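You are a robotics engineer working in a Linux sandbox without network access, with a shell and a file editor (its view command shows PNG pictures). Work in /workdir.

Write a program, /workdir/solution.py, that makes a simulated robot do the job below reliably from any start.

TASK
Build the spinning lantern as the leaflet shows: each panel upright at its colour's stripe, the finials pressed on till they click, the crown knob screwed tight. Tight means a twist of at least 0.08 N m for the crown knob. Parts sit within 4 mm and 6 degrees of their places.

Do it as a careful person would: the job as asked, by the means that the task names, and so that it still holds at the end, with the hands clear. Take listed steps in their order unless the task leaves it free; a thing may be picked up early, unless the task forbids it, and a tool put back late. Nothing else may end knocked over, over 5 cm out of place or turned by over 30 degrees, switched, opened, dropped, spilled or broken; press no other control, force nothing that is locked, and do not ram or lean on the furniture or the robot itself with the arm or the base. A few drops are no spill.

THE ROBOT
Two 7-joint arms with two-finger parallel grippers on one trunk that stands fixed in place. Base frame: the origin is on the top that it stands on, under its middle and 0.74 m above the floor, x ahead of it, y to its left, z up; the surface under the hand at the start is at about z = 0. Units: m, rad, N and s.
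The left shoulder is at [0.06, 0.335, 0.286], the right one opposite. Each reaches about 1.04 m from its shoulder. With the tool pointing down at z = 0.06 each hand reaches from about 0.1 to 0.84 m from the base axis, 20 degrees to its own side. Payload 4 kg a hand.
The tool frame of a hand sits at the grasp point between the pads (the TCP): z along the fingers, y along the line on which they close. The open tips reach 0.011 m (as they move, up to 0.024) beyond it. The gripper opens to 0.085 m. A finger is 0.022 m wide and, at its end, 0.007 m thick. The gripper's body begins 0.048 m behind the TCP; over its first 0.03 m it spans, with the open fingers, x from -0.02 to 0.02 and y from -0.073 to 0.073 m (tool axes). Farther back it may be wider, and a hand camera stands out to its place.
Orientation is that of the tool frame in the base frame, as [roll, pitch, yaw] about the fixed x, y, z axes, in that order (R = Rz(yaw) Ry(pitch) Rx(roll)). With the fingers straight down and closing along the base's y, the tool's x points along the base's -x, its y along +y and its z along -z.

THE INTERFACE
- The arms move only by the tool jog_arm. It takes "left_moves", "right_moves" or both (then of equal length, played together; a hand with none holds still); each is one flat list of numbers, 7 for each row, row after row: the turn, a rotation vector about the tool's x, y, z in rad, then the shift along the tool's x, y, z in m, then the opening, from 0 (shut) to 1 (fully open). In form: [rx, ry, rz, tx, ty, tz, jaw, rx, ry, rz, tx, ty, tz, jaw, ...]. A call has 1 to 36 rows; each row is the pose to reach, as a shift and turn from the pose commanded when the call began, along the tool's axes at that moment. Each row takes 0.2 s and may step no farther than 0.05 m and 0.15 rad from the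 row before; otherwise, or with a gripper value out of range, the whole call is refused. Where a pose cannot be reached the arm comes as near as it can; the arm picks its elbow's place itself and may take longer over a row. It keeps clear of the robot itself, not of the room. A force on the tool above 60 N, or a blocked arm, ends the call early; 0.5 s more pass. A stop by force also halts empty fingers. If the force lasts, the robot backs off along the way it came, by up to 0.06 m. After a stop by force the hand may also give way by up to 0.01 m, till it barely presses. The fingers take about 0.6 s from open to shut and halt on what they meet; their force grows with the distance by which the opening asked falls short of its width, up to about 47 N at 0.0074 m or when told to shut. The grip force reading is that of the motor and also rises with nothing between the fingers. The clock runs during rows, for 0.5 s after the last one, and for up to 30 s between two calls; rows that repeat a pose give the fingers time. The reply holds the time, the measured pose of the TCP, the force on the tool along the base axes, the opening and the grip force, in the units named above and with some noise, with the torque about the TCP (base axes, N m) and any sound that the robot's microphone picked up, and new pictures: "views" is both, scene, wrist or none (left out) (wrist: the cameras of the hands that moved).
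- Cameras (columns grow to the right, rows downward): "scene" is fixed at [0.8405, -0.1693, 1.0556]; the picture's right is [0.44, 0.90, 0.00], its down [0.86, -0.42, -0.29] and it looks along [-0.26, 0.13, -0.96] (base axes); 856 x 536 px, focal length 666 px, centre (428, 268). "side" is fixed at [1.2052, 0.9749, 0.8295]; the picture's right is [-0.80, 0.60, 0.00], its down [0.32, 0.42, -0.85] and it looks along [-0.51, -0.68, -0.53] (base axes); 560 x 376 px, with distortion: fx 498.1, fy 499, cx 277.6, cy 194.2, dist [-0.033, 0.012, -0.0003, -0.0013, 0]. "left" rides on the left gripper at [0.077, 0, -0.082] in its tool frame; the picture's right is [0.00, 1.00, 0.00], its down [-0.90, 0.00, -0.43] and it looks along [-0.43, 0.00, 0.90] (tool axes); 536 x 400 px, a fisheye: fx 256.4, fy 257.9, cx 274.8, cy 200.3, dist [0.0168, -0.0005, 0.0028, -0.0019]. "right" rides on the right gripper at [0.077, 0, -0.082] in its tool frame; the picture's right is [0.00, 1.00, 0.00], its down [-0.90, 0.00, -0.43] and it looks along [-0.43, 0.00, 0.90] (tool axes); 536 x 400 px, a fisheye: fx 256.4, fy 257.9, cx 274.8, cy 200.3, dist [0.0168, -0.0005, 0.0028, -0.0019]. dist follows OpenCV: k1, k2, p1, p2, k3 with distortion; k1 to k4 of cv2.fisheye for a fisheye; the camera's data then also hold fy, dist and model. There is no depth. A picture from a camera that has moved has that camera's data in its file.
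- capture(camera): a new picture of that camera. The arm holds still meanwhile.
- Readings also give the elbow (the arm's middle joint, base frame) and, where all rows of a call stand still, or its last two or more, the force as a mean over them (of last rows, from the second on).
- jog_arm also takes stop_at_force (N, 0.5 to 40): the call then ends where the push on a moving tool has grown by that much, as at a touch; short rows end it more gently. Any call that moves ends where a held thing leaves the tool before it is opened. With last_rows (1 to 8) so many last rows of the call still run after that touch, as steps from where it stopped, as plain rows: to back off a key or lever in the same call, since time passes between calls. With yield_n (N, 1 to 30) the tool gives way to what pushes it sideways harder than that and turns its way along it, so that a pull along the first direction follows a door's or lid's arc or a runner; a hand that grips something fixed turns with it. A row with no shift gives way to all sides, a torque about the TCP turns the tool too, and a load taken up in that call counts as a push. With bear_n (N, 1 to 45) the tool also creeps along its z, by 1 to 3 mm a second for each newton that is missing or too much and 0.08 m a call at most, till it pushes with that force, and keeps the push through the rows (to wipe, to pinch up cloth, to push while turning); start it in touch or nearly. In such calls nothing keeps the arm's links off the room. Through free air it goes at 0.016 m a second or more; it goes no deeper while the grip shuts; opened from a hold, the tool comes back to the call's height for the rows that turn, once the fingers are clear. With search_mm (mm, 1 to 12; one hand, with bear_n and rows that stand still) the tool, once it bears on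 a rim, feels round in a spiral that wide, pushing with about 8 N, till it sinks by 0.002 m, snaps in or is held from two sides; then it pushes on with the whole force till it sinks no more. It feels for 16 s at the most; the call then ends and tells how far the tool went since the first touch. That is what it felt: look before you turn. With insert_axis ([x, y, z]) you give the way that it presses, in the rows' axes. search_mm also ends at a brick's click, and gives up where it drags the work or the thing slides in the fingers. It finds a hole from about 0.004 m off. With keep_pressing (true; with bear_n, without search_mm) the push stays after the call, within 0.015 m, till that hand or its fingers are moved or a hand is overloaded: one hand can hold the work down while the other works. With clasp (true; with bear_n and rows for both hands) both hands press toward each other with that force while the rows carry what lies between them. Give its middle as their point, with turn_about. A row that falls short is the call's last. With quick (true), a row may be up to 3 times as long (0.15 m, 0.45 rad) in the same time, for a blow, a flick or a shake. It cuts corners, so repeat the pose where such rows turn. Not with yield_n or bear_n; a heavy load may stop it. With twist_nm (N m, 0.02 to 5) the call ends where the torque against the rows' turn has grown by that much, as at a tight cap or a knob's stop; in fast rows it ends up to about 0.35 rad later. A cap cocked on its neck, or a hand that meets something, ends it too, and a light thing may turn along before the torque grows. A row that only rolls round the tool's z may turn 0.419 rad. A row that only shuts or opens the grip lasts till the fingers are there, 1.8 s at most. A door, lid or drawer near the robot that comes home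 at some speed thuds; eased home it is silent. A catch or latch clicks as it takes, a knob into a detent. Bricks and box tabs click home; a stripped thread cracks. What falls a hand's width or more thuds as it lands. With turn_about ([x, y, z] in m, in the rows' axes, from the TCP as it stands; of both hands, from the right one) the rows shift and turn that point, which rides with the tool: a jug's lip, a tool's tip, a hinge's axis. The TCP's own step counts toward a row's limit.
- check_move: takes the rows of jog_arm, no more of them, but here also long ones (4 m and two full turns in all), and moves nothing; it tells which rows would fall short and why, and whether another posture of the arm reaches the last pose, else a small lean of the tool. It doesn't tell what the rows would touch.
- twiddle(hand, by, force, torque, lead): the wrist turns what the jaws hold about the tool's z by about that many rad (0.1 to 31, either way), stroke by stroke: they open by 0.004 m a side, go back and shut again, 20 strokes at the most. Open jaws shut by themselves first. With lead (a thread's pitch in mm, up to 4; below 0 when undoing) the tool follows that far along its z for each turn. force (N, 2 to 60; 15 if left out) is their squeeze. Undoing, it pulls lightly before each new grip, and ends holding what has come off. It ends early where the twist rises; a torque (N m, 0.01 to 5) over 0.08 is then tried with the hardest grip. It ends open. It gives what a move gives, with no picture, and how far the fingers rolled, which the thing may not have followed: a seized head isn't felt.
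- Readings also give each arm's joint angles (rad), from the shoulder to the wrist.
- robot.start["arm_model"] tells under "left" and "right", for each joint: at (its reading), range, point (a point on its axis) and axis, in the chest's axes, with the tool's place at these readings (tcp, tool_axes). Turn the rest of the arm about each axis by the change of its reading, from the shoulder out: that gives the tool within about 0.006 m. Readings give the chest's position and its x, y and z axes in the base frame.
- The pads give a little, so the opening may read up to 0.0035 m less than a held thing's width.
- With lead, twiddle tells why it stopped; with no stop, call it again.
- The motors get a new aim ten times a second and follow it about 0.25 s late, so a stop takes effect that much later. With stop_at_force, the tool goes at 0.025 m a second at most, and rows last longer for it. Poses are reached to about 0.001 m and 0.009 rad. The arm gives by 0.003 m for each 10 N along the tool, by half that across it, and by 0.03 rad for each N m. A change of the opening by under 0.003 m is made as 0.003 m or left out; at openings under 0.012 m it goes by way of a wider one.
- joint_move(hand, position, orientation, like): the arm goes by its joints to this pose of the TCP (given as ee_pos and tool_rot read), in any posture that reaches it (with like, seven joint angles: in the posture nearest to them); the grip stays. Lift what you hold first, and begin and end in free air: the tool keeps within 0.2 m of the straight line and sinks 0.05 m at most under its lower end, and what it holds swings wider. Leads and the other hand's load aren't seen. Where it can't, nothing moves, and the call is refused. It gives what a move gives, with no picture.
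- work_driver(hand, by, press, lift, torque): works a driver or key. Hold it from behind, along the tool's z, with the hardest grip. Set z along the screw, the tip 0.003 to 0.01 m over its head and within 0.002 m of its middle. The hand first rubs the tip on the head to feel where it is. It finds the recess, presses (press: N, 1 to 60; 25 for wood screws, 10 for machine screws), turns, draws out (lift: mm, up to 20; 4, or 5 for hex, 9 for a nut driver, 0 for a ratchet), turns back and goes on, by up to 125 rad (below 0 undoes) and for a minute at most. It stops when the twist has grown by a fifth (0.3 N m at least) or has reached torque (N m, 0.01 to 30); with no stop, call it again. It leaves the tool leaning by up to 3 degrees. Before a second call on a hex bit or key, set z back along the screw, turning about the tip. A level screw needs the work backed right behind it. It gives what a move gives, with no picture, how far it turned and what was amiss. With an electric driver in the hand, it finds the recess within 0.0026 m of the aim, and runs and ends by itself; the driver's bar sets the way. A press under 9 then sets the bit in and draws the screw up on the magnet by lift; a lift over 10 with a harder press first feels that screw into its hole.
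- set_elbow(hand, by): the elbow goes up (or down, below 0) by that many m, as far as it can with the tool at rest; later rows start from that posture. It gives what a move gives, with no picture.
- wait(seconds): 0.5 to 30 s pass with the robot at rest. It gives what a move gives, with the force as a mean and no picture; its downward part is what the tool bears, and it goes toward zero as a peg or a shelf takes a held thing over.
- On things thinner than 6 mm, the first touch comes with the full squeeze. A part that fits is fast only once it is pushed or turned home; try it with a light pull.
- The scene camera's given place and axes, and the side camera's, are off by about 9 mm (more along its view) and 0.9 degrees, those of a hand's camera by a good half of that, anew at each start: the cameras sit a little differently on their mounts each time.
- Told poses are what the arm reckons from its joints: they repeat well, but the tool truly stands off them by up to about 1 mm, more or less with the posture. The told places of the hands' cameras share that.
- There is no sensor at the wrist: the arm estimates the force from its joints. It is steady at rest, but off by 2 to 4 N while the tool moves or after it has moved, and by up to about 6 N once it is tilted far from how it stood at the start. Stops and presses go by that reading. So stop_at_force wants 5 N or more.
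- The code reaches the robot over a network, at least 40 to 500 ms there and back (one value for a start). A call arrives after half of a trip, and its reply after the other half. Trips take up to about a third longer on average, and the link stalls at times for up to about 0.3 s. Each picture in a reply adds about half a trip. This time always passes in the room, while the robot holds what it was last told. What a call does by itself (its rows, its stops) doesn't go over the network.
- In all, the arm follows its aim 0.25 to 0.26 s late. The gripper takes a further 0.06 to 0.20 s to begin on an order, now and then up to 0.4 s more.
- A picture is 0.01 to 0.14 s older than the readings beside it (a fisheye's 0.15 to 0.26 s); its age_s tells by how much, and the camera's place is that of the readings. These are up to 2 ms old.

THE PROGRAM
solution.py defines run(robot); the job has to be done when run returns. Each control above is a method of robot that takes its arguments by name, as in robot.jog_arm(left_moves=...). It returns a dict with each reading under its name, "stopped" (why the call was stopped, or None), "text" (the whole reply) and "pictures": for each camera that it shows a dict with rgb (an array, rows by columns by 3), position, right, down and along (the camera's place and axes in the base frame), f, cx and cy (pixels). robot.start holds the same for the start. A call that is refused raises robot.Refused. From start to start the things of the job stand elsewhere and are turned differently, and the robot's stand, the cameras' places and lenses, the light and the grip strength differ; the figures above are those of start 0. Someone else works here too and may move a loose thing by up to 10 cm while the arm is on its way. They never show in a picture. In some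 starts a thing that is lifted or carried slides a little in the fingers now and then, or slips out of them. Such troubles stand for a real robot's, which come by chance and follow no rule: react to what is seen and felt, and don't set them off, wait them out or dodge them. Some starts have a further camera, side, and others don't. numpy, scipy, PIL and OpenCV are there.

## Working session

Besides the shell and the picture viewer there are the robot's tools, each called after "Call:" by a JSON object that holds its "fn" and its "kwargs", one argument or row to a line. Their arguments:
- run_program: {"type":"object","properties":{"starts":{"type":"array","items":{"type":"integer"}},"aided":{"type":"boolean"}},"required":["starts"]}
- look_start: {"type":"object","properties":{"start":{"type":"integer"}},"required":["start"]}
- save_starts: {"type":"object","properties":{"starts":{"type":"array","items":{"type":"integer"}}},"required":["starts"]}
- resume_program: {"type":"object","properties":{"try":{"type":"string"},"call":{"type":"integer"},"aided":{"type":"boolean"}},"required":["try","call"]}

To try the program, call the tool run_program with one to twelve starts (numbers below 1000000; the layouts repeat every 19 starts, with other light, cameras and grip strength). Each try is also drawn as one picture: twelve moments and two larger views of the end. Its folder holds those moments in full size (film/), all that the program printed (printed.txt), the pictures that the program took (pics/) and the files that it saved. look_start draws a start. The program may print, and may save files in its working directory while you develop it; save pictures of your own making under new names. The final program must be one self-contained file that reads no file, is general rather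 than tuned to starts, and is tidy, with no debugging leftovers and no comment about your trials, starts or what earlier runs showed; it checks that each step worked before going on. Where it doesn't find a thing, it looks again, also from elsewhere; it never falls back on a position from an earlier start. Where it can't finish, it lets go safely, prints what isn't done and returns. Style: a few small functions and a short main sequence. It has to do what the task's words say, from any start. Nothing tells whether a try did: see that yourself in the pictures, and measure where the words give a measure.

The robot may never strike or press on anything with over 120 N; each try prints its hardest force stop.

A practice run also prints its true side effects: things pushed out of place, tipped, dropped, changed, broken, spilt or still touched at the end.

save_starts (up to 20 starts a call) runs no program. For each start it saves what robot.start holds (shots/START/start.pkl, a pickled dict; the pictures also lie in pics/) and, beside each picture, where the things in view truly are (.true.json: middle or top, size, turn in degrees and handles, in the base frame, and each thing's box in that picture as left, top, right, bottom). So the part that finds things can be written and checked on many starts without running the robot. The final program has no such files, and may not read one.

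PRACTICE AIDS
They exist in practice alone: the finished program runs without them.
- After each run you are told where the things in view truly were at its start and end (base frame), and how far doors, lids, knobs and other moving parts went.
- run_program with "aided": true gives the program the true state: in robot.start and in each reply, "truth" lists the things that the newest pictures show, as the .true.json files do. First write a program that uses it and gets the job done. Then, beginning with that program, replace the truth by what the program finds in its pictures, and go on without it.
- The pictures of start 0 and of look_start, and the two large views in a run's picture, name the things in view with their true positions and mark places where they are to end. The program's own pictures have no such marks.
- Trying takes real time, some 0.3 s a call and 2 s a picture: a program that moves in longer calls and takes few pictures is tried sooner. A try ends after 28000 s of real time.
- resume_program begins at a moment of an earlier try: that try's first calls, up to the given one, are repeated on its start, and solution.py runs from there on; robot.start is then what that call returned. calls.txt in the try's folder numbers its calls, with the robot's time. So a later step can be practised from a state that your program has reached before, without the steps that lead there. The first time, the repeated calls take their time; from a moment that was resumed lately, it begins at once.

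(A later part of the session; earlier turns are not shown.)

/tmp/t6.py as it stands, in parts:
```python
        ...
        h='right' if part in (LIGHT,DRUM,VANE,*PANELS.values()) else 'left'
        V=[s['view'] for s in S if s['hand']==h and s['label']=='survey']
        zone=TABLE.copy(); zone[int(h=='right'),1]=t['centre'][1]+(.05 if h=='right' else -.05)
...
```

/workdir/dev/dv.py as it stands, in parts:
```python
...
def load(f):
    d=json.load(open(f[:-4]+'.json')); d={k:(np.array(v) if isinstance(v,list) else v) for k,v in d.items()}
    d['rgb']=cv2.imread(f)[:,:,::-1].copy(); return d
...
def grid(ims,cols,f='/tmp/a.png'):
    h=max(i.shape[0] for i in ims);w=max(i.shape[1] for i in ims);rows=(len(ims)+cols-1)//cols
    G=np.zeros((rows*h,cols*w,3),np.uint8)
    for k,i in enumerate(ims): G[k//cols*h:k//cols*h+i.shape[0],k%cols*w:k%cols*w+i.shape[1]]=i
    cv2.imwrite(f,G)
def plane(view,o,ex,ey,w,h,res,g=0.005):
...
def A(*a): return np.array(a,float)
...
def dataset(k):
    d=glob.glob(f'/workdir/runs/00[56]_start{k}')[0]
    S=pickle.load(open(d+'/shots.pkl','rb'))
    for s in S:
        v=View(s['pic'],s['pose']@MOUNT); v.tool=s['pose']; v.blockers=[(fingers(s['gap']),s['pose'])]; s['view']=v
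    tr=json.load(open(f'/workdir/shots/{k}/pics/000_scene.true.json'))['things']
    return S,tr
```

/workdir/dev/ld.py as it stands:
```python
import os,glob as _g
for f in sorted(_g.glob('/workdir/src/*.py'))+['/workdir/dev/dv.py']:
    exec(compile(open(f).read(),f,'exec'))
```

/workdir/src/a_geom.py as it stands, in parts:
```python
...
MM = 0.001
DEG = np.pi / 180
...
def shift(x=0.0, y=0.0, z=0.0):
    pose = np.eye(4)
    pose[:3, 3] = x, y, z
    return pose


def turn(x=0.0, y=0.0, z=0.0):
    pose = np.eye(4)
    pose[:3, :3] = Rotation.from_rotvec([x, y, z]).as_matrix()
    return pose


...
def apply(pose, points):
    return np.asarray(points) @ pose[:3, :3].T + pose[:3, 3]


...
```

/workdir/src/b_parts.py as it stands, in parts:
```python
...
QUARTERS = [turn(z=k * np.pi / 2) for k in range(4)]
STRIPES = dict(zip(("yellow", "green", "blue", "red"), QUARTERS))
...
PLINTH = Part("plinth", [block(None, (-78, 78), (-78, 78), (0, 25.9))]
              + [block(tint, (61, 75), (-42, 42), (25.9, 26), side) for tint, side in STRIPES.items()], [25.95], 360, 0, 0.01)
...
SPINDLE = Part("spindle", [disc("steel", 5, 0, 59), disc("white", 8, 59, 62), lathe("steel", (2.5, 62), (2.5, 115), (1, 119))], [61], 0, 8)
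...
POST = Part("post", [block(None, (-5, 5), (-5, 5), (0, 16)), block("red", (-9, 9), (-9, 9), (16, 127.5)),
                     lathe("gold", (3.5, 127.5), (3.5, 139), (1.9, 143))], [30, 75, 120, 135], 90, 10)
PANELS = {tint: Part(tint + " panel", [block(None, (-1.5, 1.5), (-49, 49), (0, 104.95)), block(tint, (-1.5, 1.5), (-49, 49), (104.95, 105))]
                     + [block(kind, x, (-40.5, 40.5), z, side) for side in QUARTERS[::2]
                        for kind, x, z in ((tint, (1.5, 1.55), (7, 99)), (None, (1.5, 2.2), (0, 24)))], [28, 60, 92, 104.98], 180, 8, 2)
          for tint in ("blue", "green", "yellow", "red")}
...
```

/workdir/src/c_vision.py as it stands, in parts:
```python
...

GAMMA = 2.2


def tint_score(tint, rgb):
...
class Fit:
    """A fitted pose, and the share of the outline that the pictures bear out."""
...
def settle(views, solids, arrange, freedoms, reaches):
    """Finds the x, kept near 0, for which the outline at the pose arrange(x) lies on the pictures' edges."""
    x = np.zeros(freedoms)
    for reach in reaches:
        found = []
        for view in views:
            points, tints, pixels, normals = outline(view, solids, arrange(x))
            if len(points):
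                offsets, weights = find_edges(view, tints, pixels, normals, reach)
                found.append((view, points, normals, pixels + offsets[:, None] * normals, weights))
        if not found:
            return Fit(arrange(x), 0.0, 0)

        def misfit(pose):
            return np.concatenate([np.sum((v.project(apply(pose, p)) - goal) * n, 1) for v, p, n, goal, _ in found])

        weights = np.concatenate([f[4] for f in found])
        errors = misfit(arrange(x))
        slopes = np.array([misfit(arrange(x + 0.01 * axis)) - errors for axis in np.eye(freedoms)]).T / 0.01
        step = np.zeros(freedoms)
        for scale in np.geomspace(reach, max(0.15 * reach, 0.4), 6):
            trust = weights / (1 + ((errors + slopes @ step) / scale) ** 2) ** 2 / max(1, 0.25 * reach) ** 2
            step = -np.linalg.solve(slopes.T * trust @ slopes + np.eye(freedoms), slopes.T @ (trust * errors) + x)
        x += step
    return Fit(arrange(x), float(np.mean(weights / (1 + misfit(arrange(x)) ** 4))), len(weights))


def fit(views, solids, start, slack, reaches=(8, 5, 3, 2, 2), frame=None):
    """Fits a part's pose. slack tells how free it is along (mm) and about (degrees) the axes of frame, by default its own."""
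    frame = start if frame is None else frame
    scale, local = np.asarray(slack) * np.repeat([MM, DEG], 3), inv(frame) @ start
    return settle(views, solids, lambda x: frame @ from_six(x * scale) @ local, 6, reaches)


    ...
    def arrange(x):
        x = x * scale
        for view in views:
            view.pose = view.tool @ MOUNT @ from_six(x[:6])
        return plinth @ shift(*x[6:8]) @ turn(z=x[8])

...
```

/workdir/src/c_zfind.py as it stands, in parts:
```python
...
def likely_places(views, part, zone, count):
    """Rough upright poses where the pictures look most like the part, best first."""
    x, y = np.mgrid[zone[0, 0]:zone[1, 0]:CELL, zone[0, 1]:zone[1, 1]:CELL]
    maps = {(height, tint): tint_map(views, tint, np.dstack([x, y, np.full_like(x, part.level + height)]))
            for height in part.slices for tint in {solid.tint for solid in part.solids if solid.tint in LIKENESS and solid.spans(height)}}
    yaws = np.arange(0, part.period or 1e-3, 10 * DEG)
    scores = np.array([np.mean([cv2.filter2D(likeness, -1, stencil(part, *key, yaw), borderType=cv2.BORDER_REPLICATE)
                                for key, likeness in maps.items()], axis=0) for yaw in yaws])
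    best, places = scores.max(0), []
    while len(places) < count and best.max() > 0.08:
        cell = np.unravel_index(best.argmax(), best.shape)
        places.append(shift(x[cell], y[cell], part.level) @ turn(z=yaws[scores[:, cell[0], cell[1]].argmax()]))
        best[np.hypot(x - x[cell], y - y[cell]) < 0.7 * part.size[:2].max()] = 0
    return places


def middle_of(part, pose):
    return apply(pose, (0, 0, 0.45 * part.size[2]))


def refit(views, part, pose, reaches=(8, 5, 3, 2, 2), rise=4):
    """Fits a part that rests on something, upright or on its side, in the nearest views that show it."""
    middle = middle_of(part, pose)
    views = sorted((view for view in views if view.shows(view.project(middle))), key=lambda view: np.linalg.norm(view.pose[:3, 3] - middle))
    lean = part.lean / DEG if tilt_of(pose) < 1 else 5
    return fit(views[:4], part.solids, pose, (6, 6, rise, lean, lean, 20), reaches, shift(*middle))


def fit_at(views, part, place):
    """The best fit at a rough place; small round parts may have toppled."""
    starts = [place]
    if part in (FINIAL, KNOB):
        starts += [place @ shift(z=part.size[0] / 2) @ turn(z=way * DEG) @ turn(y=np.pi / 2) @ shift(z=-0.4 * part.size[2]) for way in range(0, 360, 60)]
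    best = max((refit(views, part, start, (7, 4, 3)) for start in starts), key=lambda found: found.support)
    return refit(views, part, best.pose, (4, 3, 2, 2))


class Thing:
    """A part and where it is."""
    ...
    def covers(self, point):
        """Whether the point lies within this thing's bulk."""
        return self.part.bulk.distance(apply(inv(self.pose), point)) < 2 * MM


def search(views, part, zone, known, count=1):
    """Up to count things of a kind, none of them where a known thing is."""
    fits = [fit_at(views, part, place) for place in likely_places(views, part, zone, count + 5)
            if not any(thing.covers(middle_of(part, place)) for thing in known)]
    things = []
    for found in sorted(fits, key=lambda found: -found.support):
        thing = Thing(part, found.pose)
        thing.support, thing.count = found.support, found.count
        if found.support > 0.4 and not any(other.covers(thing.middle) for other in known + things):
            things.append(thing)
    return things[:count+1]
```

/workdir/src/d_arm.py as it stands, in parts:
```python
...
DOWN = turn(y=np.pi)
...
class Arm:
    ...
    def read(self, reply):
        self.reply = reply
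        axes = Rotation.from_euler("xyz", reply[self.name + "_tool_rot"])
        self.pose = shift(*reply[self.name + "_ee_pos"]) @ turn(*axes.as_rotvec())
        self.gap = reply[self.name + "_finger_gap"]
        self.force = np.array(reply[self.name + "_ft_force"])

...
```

View /tmp/a.png

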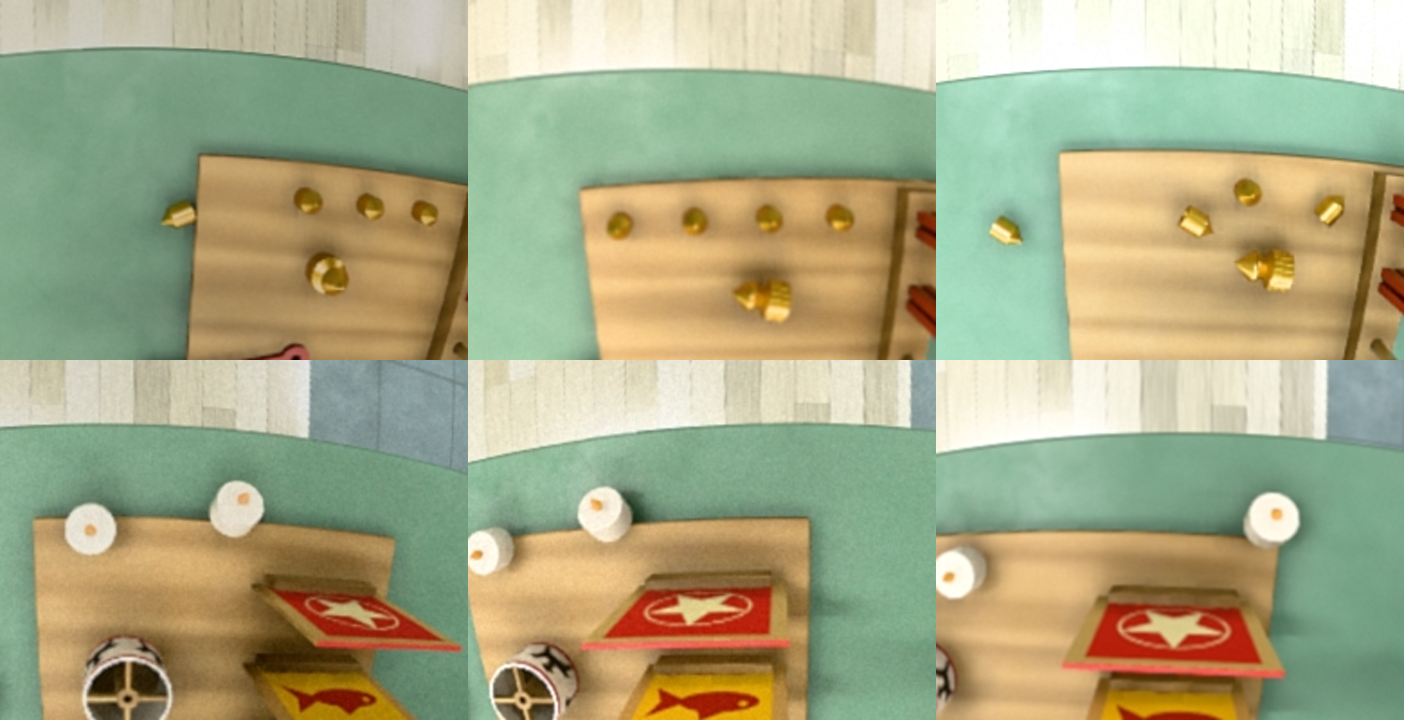

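```bash
cd /workdir && grep -E '^r \(' runs/004_start0/printed.txt | cut -c1-170; grep -E 'back|spindle|post|finial|roof' runs/004_start0/printed.txt | grep -E '^l ' | cut -c1-200 | head -12
python3 - <<'EOF'
s=open('/workdir/src/b_parts.py').read()
s=s.replace("[28, 60, 92, 104.98], 180, 8, 2)","[97, 104.98], 180, 8, 2)")
open('/workdir/src/b_parts.py','w').write(s)
s=open('/workdir/src/c_zfind.py').read()
s=s.replace("yaws = np.arange(0, part.period or 1e-3, 10 * DEG)","yaws = np.arange(0, part.period or 1e-3, (10 if part is PLINTH else 5) * DEG)")
s=s.replace("shift(z=-0.4 * part.size[2]) for way in range(0, 360, 60)]","shift(z=-part.slices[0]) for way in range(0, 360, 45)]")
s=s.replace("reaches=(8, 5, 3, 2, 2), rise=4):","reaches=(8, 5, 3, 2, 2)):")
s=s.replace("    return fit(views[:4], part.solids, pose, (6, 6, rise, lean, lean, 20), reaches, shift(*middle))","    return fit(views[:4], part.solids, pose, (6, 6, 0.1 if part in RACKED else 4, lean, lean, 20), reaches, shift(*middle))")
old=s[s.index("    fits = [fit_at(views, part, place) for place in likely"):]
new='''    places = [place for place in likely_places(views, part, zone, count + 16) if not any(thing.covers(middle_of(part, place)) for thing in known)]
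    things = []
    for found in sorted((fit_at(views, part, place) for place in places[:count + 4]), key=lambda found: -found.support):
        thing = Thing(part, found.pose)
        thing.support, thing.count = found.support, found.count
        if found.support > 0.45 and not any(other.covers(thing.middle) for other in known + things):
            things.append(thing)
    return things[:count+1]
'''
s=s.replace(old,new).replace("point)) < 2 * MM","point)) < 5 * MM")
open('/workdir/src/c_zfind.py','w').write(s)
s=open('/workdir/src/b_parts.py').read()
s=s.replace("\nHAND = ","RACKED = [PLINTH, SPINDLE, POST, *PANELS.values()]\n\nHAND = ")
open('/workdir/src/b_parts.py','w').write(s)
s=open('/workdir/src/c_vision.py').read()
old=s[s.index("        slopes = np.array([misfit"):s.index("    return Fit(arrange(x), float(")]
new='''        slopes = np.array([misfit(arrange(x + 0.01 * axis)) - errors for axis in np.eye(freedoms)]).T / 0.01
        slopes, step = np.c_[slopes, np.full(len(errors), BLUR)], np.zeros(freedoms + 1)
        for scale in np.geomspace(reach, max(0.15 * reach, 0.4), 6):
            trust = weights / (1 + ((errors + slopes @ step) / scale) ** 2) ** 2 / max(1, 0.25 * reach) ** 2
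            step = -np.linalg.solve(slopes.T * trust @ slopes + np.eye(freedoms + 1), slopes.T @ (trust * errors) + np.r_[x, 0])
        x += step[:-1]
'''
s=s.replace(old,new).replace("GAMMA = 2.2\n","GAMMA = 2.2\nBLUR = 0.15  # pixels by which all edges of a picture may seem to lie farther in or out\n")
open('/workdir/src/c_vision.py','w').write(s)
EOF
python3 /tmp/t6.py $(seq 1 15)
```

```text
r (0.001, 0, 0)[0.7 0.  0.4] t 18.5 p [ 0.5386 -0.0027  0.0901] err [-0.4 0.7 -0.1 | 0.03 -0.23 0.29] gap 0.0852 0.1 F [ 0.9 -0.2  0.6] q7 -0.674  
r (0, 0.001, 0)[ 0.6  1.2 -0.5] t 19.4 p [ 0.5392 -0.0015  0.0896] err [0.2 0.5 0.4 | 0.03 -0.23 0.29] gap 0.0852 0.0 F [0.5 0.1 0.2] q7 -0.675  
r (-0.0005, 0, 0)[-1.2  0.3  0. ] t 20.3 p [ 0.538  -0.0012  0.0896] err [-0.5 0.2 0.4 | 0.03 -0.23 0.29] gap 0.0852 0.0 F [ 0.9 -0.2  0.2] q7 -0.677  
r (0, -0.0005, 0)[ 0.1 -0.1  0.1] t 21.2 p [ 0.5381 -0.0013  0.0897] err [-0.4 -0.2 0.3 | 0.03 -0.23 0.29] gap 0.0852 0.1 F [1.  0.  0.1] q7 -0.675  
r (0, 0, -0.01)[ 0.7 -0.9 -9.8] t 22.1 p [ 0.5388 -0.0022  0.0799] err [0.3 0.7 0.1 | 0.03 -0.23 0.29] gap 0.0852 0.0 F [ 0.3 -0.2  1.1] q7 -0.675  
r (0, 0, -0.01)[ -0.6   0.6 -10. ] t 22.9 p [ 0.5382 -0.0016  0.0699] err [-0.3 0.1 0.1 | 0.03 -0.34 0.29] gap 0.0852 0.0 F [1.8 0.1 0.2] q7 -0.691  
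r (0.0003, 0, 0)[ 0.7 -0.7  0.4] t 23.8 p [ 0.5389 -0.0023  0.0703] err [0.1 0.8 -0.3 | 0.03 -0.23 0.29] gap 0.0852 0.0 F [ 1.9  0.  -0.7] q7 -0.689  
r (0, 0, 0.02)[-0.7  0.1 19.4] t 24.7 p [ 0.5382 -0.0022  0.0897] err [-0.6 0.7 0.3 | 0.03 -0.23 0.29] gap 0.0852 0.1 F [ 1.6 -0.7  0.7] q7 -0.686  
l spindle t 68.4 p [0.5343 0.1592 0.1258] err [0.3 -0.2 -0.8 | -0.21 0.11 0.03] gap 0.0399 0.1 F [ 3.6 -1.9  0.2] q7 -0.421  
l back t 83.8 p [0.5342 0.1588 0.126 ] err [0.2 0.2 -1.0 | 0.03 0.11 -0.08] gap 0.0048 43.9 F [ 3.3 -0.5 -0.4] q7 -0.424  
l post t 91.5 p [0.5867 0.1568 0.1363] err [0.7 0.2 -1.3 | 0.03 0.11 -0.08] gap 0.0399 0.0 F [ 2.6 -1.4 -0.3] q7 -0.377  
l back t 106.6 p [0.5861 0.1569 0.1363] err [0.1 0.1 -1.3 | -0.09 0.00 -0.08] gap 0.018 46.6 F [ 1.6 -1.   0.6] q7 -0.387  
l finial t 115.0 p [0.6427 0.2155 0.0536] err [0.0 0.0 0.0 | -0.00 -0.00 -0.00] gap 0.0399 0.0 F [ 4.2 -1.4 -0.4] q7 -1.644 stopped in row 1 (left hand): the force on the tool changed by as much as wa
l back t 128.5 p [0.6406 0.2172 0.0539] err [0.0 -0.0 0.0 | -0.00 -0.00 0.00] gap 0.0 37.6 F [ 1.8 -1.   1.8] q7 -1.644 stopped in row 1 (left hand): the force on the tool changed by as much as was as
l roof t 140.3 p [0.4809 0.3899 0.0393] err [0.2 1.5 0.7 | 0.09 -0.23 -0.17] gap 0.0447 0.0 F [ 1.3  0.1 -0.3] q7 0.808  
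l back t 162.3 p [0.4808 0.3894 0.0394] err [0.6 1.9 0.6 | 0.02 -0.11 -0.29] gap 0.024 46.7 F [ 1.3 -0.7 -1.5] q7 0.81  
1 pos 74 68 65 60(2 2 -1) | roo 84 | spi 66 | cro 82 | fin 96 96 94 79t89 | dru 80 | van 76 | tea 92t6 84t28 | blu  MISSING | gre 89 | yel 75 | red 97 8.0s
2 pos 85 84 84 82 | roo 85 | spi 62 | cro 82 | fin 97 97 95 65t89 | dru 87 | van 68 | tea 95 90t22 | blu  MISSING | gre 91 | yel 87 | red 59 8.6s
3 pos 91 88 84 59 | roo 89 | spi 68 | cro 84 | fin 97 94 91t91 83t92 | dru 83 | van 76 | tea 94t22 93 | blu  MISSING | gre 89 | yel 81 | red 59 8.7s
4 pos 79 79 77 MISSING | roo 91 | spi 68 | cro 81 | fin 98 86t90 84t90 79t91 | dru 80 | van 79 | tea 95 91 | blu  MISSING | gre 92 | yel 83 X48[698 -246 60]t5 | red 57 9.3s
5 pos 85 82 81 64 | roo 91 | spi 66 | cro 82 | fin 98 86t87 83t91 81t90 | dru 84 | van 83 | tea 97 95 | blu  MISSING | gre 90 | yel 87 X50[696 -238 60] | red  MISSING 9.5s
6 pos 84 83 80 68 | roo 82 | spi 65 | cro 74t91 | fin 97 97 96 81t91 | dru 85 | van 81 | tea 87t22 74 | blu  MISSING | gre 85 | yel 82 | red 56 9.7s
7 pos 84 80 79 72 | roo 89 | spi 67 | cro 78t91 | fin 98 95 94 83t89 | dru 86 | van 83 | tea 98t26 96 | blu  MISSING | gre 92 | yel 74 | red  MISSING 10.3s
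8 pos 83 83 66 58 | roo 84 | spi 68 | cro 81 | fin 93 92t92 92 76t89 | dru 79 | van 72 | tea 97 92 | blu  MISSING | gre 88 | yel 82 | red 61 9.7s
9 pos 68 64 58 54 | roo 89 | spi 70 | cro 71t88 | fin 92 83t89 77t88 74t92 | dru 86 | van 77 | tea 92 88t18 | blu  MISSING | gre 91 | yel 78 X50[696 -145 60] | red 52 10.3s
10 pos 79 77 64 55 | roo 78 | spi 58 | cro 68t90 | fin 91 90 89 85 | dru 83 | van 83 | tea 95(0 2 2)t13 93 | blu  MISSING | gre 87 | yel 82 X50[696 -180 60] | red 54(2 2 -0) 10.2s
11 pos 86 82 81 64 | roo 86 | spi 67 | cro 76t92 | fin 98 89t90 87t88 87t86 | dru 83 | van 83 | tea 91t20 71t13 | blu  MISSING | gre  MISSING | yel 87 | red  MISSING 10.1s
12 pos 86 83 81 72 | roo 87 | spi 67 | cro 85t88 | fin 95 95 94t92 70t89 | dru 74t10 | van 76 | tea 93t21 86t13 | blu  MISSING | gre 85 | yel 75 | red  MISSING 9.7s
13 pos 70 57 56 56 | roo 81 | spi 67 | cro 69t86 | fin 96 94 91 86 | dru 82 | van 78 | tea 94t22 90t22 | blu  MISSING | gre 87 | yel 82 | red 61 10.4s
14 pos 86 83 73 66 | roo 87 | spi 62 | cro 80 | fin 97 96 96 86t90 X45[640 123 19] | dru 86 | van 83 | tea 94 93 | blu  MISSING | gre 93 | yel 89 | red 95 10.2s
15 pos 82 80 73 60 | roo 86 | spi 69 | cro  MISSING | fin 99 94 94 93 X61[629 268 21]t90 | dru 87 | van 83 | tea 93 85t18 | blu  MISSING | gre 87 | yel 83 | red  MISSING 10.9s
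```

```bash
cd /workdir && python3 - <<'EOF'
s=open('/workdir/src/b_parts.py').read()
s=s.replace("[97, 104.98], 180, 8, 2)","[30, 85, 95, 104.98], 180, 8, 2)")
open('/workdir/src/b_parts.py','w').write(s)
s=open('/workdir/src/c_zfind.py').read()
s=s.replace('''    best = max((refit(views, part, start, (7, 4, 3)) for start in starts)''','''    if part in PANELS.values():
        starts = [place @ shift(x=aside * MM) @ turn(z=yaw * DEG) for aside in (-5, 0, 5) for yaw in (-12, 0, 12)]
    best = max((refit(views, part, start, (9, 6, 4, 3)) for start in starts)''')
open('/workdir/src/c_zfind.py','w').write(s)
EOF
sed -i "s/ and s\['label'\]=='survey'\]/]/" /tmp/t6.py; python3 /tmp/t6.py $(seq 1 15)
```

```text
1 pos 91 87 75 63 | roo 84 | spi 66 | cro 82 | fin 96 94 79 77t89 | dru 81 | van 79 | tea 92t5 85t29 | blu 89 | gre 89 | yel 75 | red 97 21.8s
2 pos 91 85 82 67(-1 -3 -1) | roo 85 | spi 70 | cro 82 | fin 88 87 84 64t90 | dru 83 | van 71 | tea 94 90t23 | blu 89 | gre 91 | yel 87 | red 90 21.1s
3 pos 90 87 80 74 | roo 84 | spi 68 | cro 85 | fin 97 94 93t91 77t92 | dru 81 | van 74 | tea 94t22 94 | blu 93 | gre 89 | yel 81 | red 90 22.4s
4 pos 88 85 82 79 | roo 91 | spi 68 | cro 81 | fin 97 86t90 84t90 82t90 | dru 84 | van 79 | tea 92 91 | blu 88 | gre 92 | yel 83 | red 91 20.1s
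5 pos 88 85 71 56 | roo 91 | spi 71 | cro 79 | fin 98 85t88 85t89 79t90 | dru 84 | van 79 | tea 97 97 | blu 89 | gre 90 | yel 88 | red 90 22.9s
6 pos 91 85 85 84 | roo 82 | spi 77 | cro 74t91 | fin 98 97 96 81t91 | dru 84 | van 79 | tea 86t23 75 | blu 85 | gre 85 | yel 82 | red 88 20.3s
7 pos 85 83 81 79 | roo 89 | spi 65 | cro 77t91 | fin 97 96 96 82t89 | dru 83 | van 80 | tea 97t26 96 | blu 87 | gre 91 | yel 74 | red 92 20.5s
8 pos 91 88 66 66 | roo 83 | spi 71 | cro 83 | fin 94 92 91t92 75t89 X50[445 260 20] | dru 81 | van 77 | tea 88 88 | blu 88 | gre 88 | yel 82 | red 93 20.6s
9 pos 82 78 66 63 | roo 89 | spi 70 | cro 71t89 | fin 92 82t89 77t88 73t92 | dru 86 | van 75 | tea 89 88t18 | blu 89 | gre 91 | yel 78 | red 91 19.0s
10 pos 87 86 78 59 | roo 79 | spi 67 | cro 68t89 | fin 91 90 89 85 | dru 80 | van 76 | tea 96(0 2 2)t13 92 | blu 91 | gre 88 | yel 81 X46[696 -200 60] | red 92 20.1s
11 pos 88 85 83 81 | roo 86 | spi 70 | cro 76t92 | fin 98 88t90 87t86 87t88 | dru 85 | van 76 | tea 91t21 87t22 | blu 85 | gre 83 | yel 87 | red 90 18.1s
12 pos 86 85 83 56(-4 1 -1) | roo 82 | spi 73 | cro 85t88 | fin 96 95 93t92 72t89 | dru 83t11 | van 67 | tea 90t23 86t13 | blu 79 | gre 85 | yel 75 | red 78 21.0s
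13 pos 88 85 77 63 | roo 80 | spi 65 | cro 71t86 | fin 93 90 83 77 | dru 84 | van 79 | tea 91t22 90t22 | blu 93 | gre 87 | yel 82 | red 92 21.3s
14 pos 92 86 82 62 | roo 87 | spi 69 | cro 82 | fin 97 96 96 84t90 | dru 86 | van 78 | tea 94 91 | blu 91 | gre 93 | yel 88 | red 95 22.2s
15 pos 88 86 85 83 | roo 86 | spi 73 | cro 45t88 | fin 99 94 94 93 | dru 86 | van 73 | tea 93 85t18 | blu 87 | gre 87 | yel 82 | red 88 21.3s
```

```bash
cd /workdir
cat > /tmp/t10.py <<'EOF'
exec(open('/workdir/dev/ld.py').read())
SH={'l':A(.06,.335,.286),'r':A(.06,-.335,.286)}
def d(h,pose): return np.linalg.norm(apply(pose,(0,0,-.312))-SH[h])
for k in range(19):
    tr=json.load(open(f'/workdir/shots/{k}/pics/000_scene.true.json'))['things']
    P=shift(*tr[0]['centre'][:2])@turn(z=tr[0]['yaw']*DEG)
    o=[]
    for tint,side in STRIPES.items():
        t=[t for t in tr if tint in t['name'] and 'panel' in t['name']][0]
        src=shift(*t['centre'][:2],.008)@turn(z=(t['yaw']-90)*DEG)
        r={}
        for h in 'rl':
          for bmax in (0,20,30,45):
            best=9
            for b in range(-bmax,bmax+1,5):
              for s in (-20,0,20):
                g=shift(0,s*MM,.082)@turn(z=np.pi/2)@turn(y=b*DEG)@DOWN@shift(z=-.024)
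                for q in QUARTERS[::2]:
                    dst=P@side@shift(.055,0,.026)@q
                    best=min(best,max(d(h,shift(z=.03)@src@g),d(h,shift(z=.118)@dst@g)))
            r[h,bmax]=best
        if r['r',0]>.72: o.append(tint[0]+' R'+' '.join('%.0f'%(r['r',b]*1e3) for b in(0,20,30,45))+' L'+' '.join('%.0f'%(r['l',b]*1e3) for b in(20,30,45)))
    print(k,tr[0]['centre'][:2],' | '.join(o))
st=pickle.load(open('/workdir/shots/0/start.pkl','rb')); print(st['arm_model']['left'])
EOF
python3 /tmp/t10.py
```

```text
0 [0.578, -0.002] 
1 [0.541, 0.108] g R757 743 735 726 L663 624 575
2 [0.605, 0.013] y R748 728 719 706 L762 722 671
3 [0.555, 0.004] 
4 [0.502, 0.002] 
5 [0.606, 0.013] y R731 666 635 594 L762 722 671 | r R726 650 623 622 L804 766 718
6 [0.556, 0.081] b R730 662 630 587 L649 610 591 | r R727 653 617 612 L772 736 691
7 [0.534, 0.061] 
8 [0.513, 0.113] g R723 659 628 588 L654 615 567
9 [0.503, 0.075] 
10 [0.552, 0.107] g R750 696 671 639 L654 615 567 | b R732 645 603 544 L613 572 519
11 [0.51, 0.009] 
12 [0.555, 0.077] y R722 645 608 566 L729 690 642 | r R729 665 634 615 L772 736 691
13 [0.568, 0.111] b R745 658 615 556 L656 649 643 | r R764 710 685 653 L742 709 667
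14 [0.546, 0.014] 
15 [0.57, 0.019] 
16 [0.499, 0.002] 
17 [0.498, -0.002] 
18 [0.493, 0.022] 
{'at': [0.01449, 0.403, -0.67597, 1.56155, 0.25988, 1.26868, 2.41239], 'range': [[-3.05433, 3.05433], [-2.19911, 2.19911], [-3.05433, 3.05433], [0.03491, 2.53073], [-3.05433, 3.05433], [-2.04204, 2.04204], [-3.05433, 3.05433]], 'point': [[0.06, 0.33, -0.1283], [0.0601, 0.3354, 0.0], [0.1427, 0.3405, 0.1936], [0.2214, 0.3344, 0.3887], [0.3661, 0.1969, 0.3282], [0.4414, 0.1294, 0.2967], [0.4413, 0.1293, 0.1293]], 'axis': [[0.0, 0.0, -1.0], [0.0145, 0.9999, 0.0], [0.3921, -0.0057, 0.9199], [0.5868, 0.7717, -0.2454], [0.7121, -0.636, -0.2974], [0.6662, 0.7458, -0.0001], [0.0001, -0.0001, -1.0]], 'slides': [False, False, False, False, False, False, False], 'tcp': [0.4413, 0.1293, -0.0128], 'tool_axes': [[-1.0, -0.0001, -0.0001], [-0.0001, 1.0, -0.0001], [0.0001, -0.0001, -1.0]]}
```

```bash
cd /workdir && cat > /tmp/t11.py <<'EOF'
exec(open('/workdir/dev/ld.py').read())
CAL=pickle.load(open('/workdir/dev/cal.pkl','rb'))
ims=[]
for k in (1,4,9,13,14,7):
    S,tr=dataset(k)
    for s in S: s['view'].pose=s['pose']@CAL[k,s['hand']]
    v=S[8]['view']
    im=plane(v,A(.42,.05,0),A(0,1,0),A(-1,0,0),.42,.16,.0012,g=.05); ims.append(im)
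grid(ims,2)
EOF
python3 /tmp/t11.py
```

```text
(no output)
```

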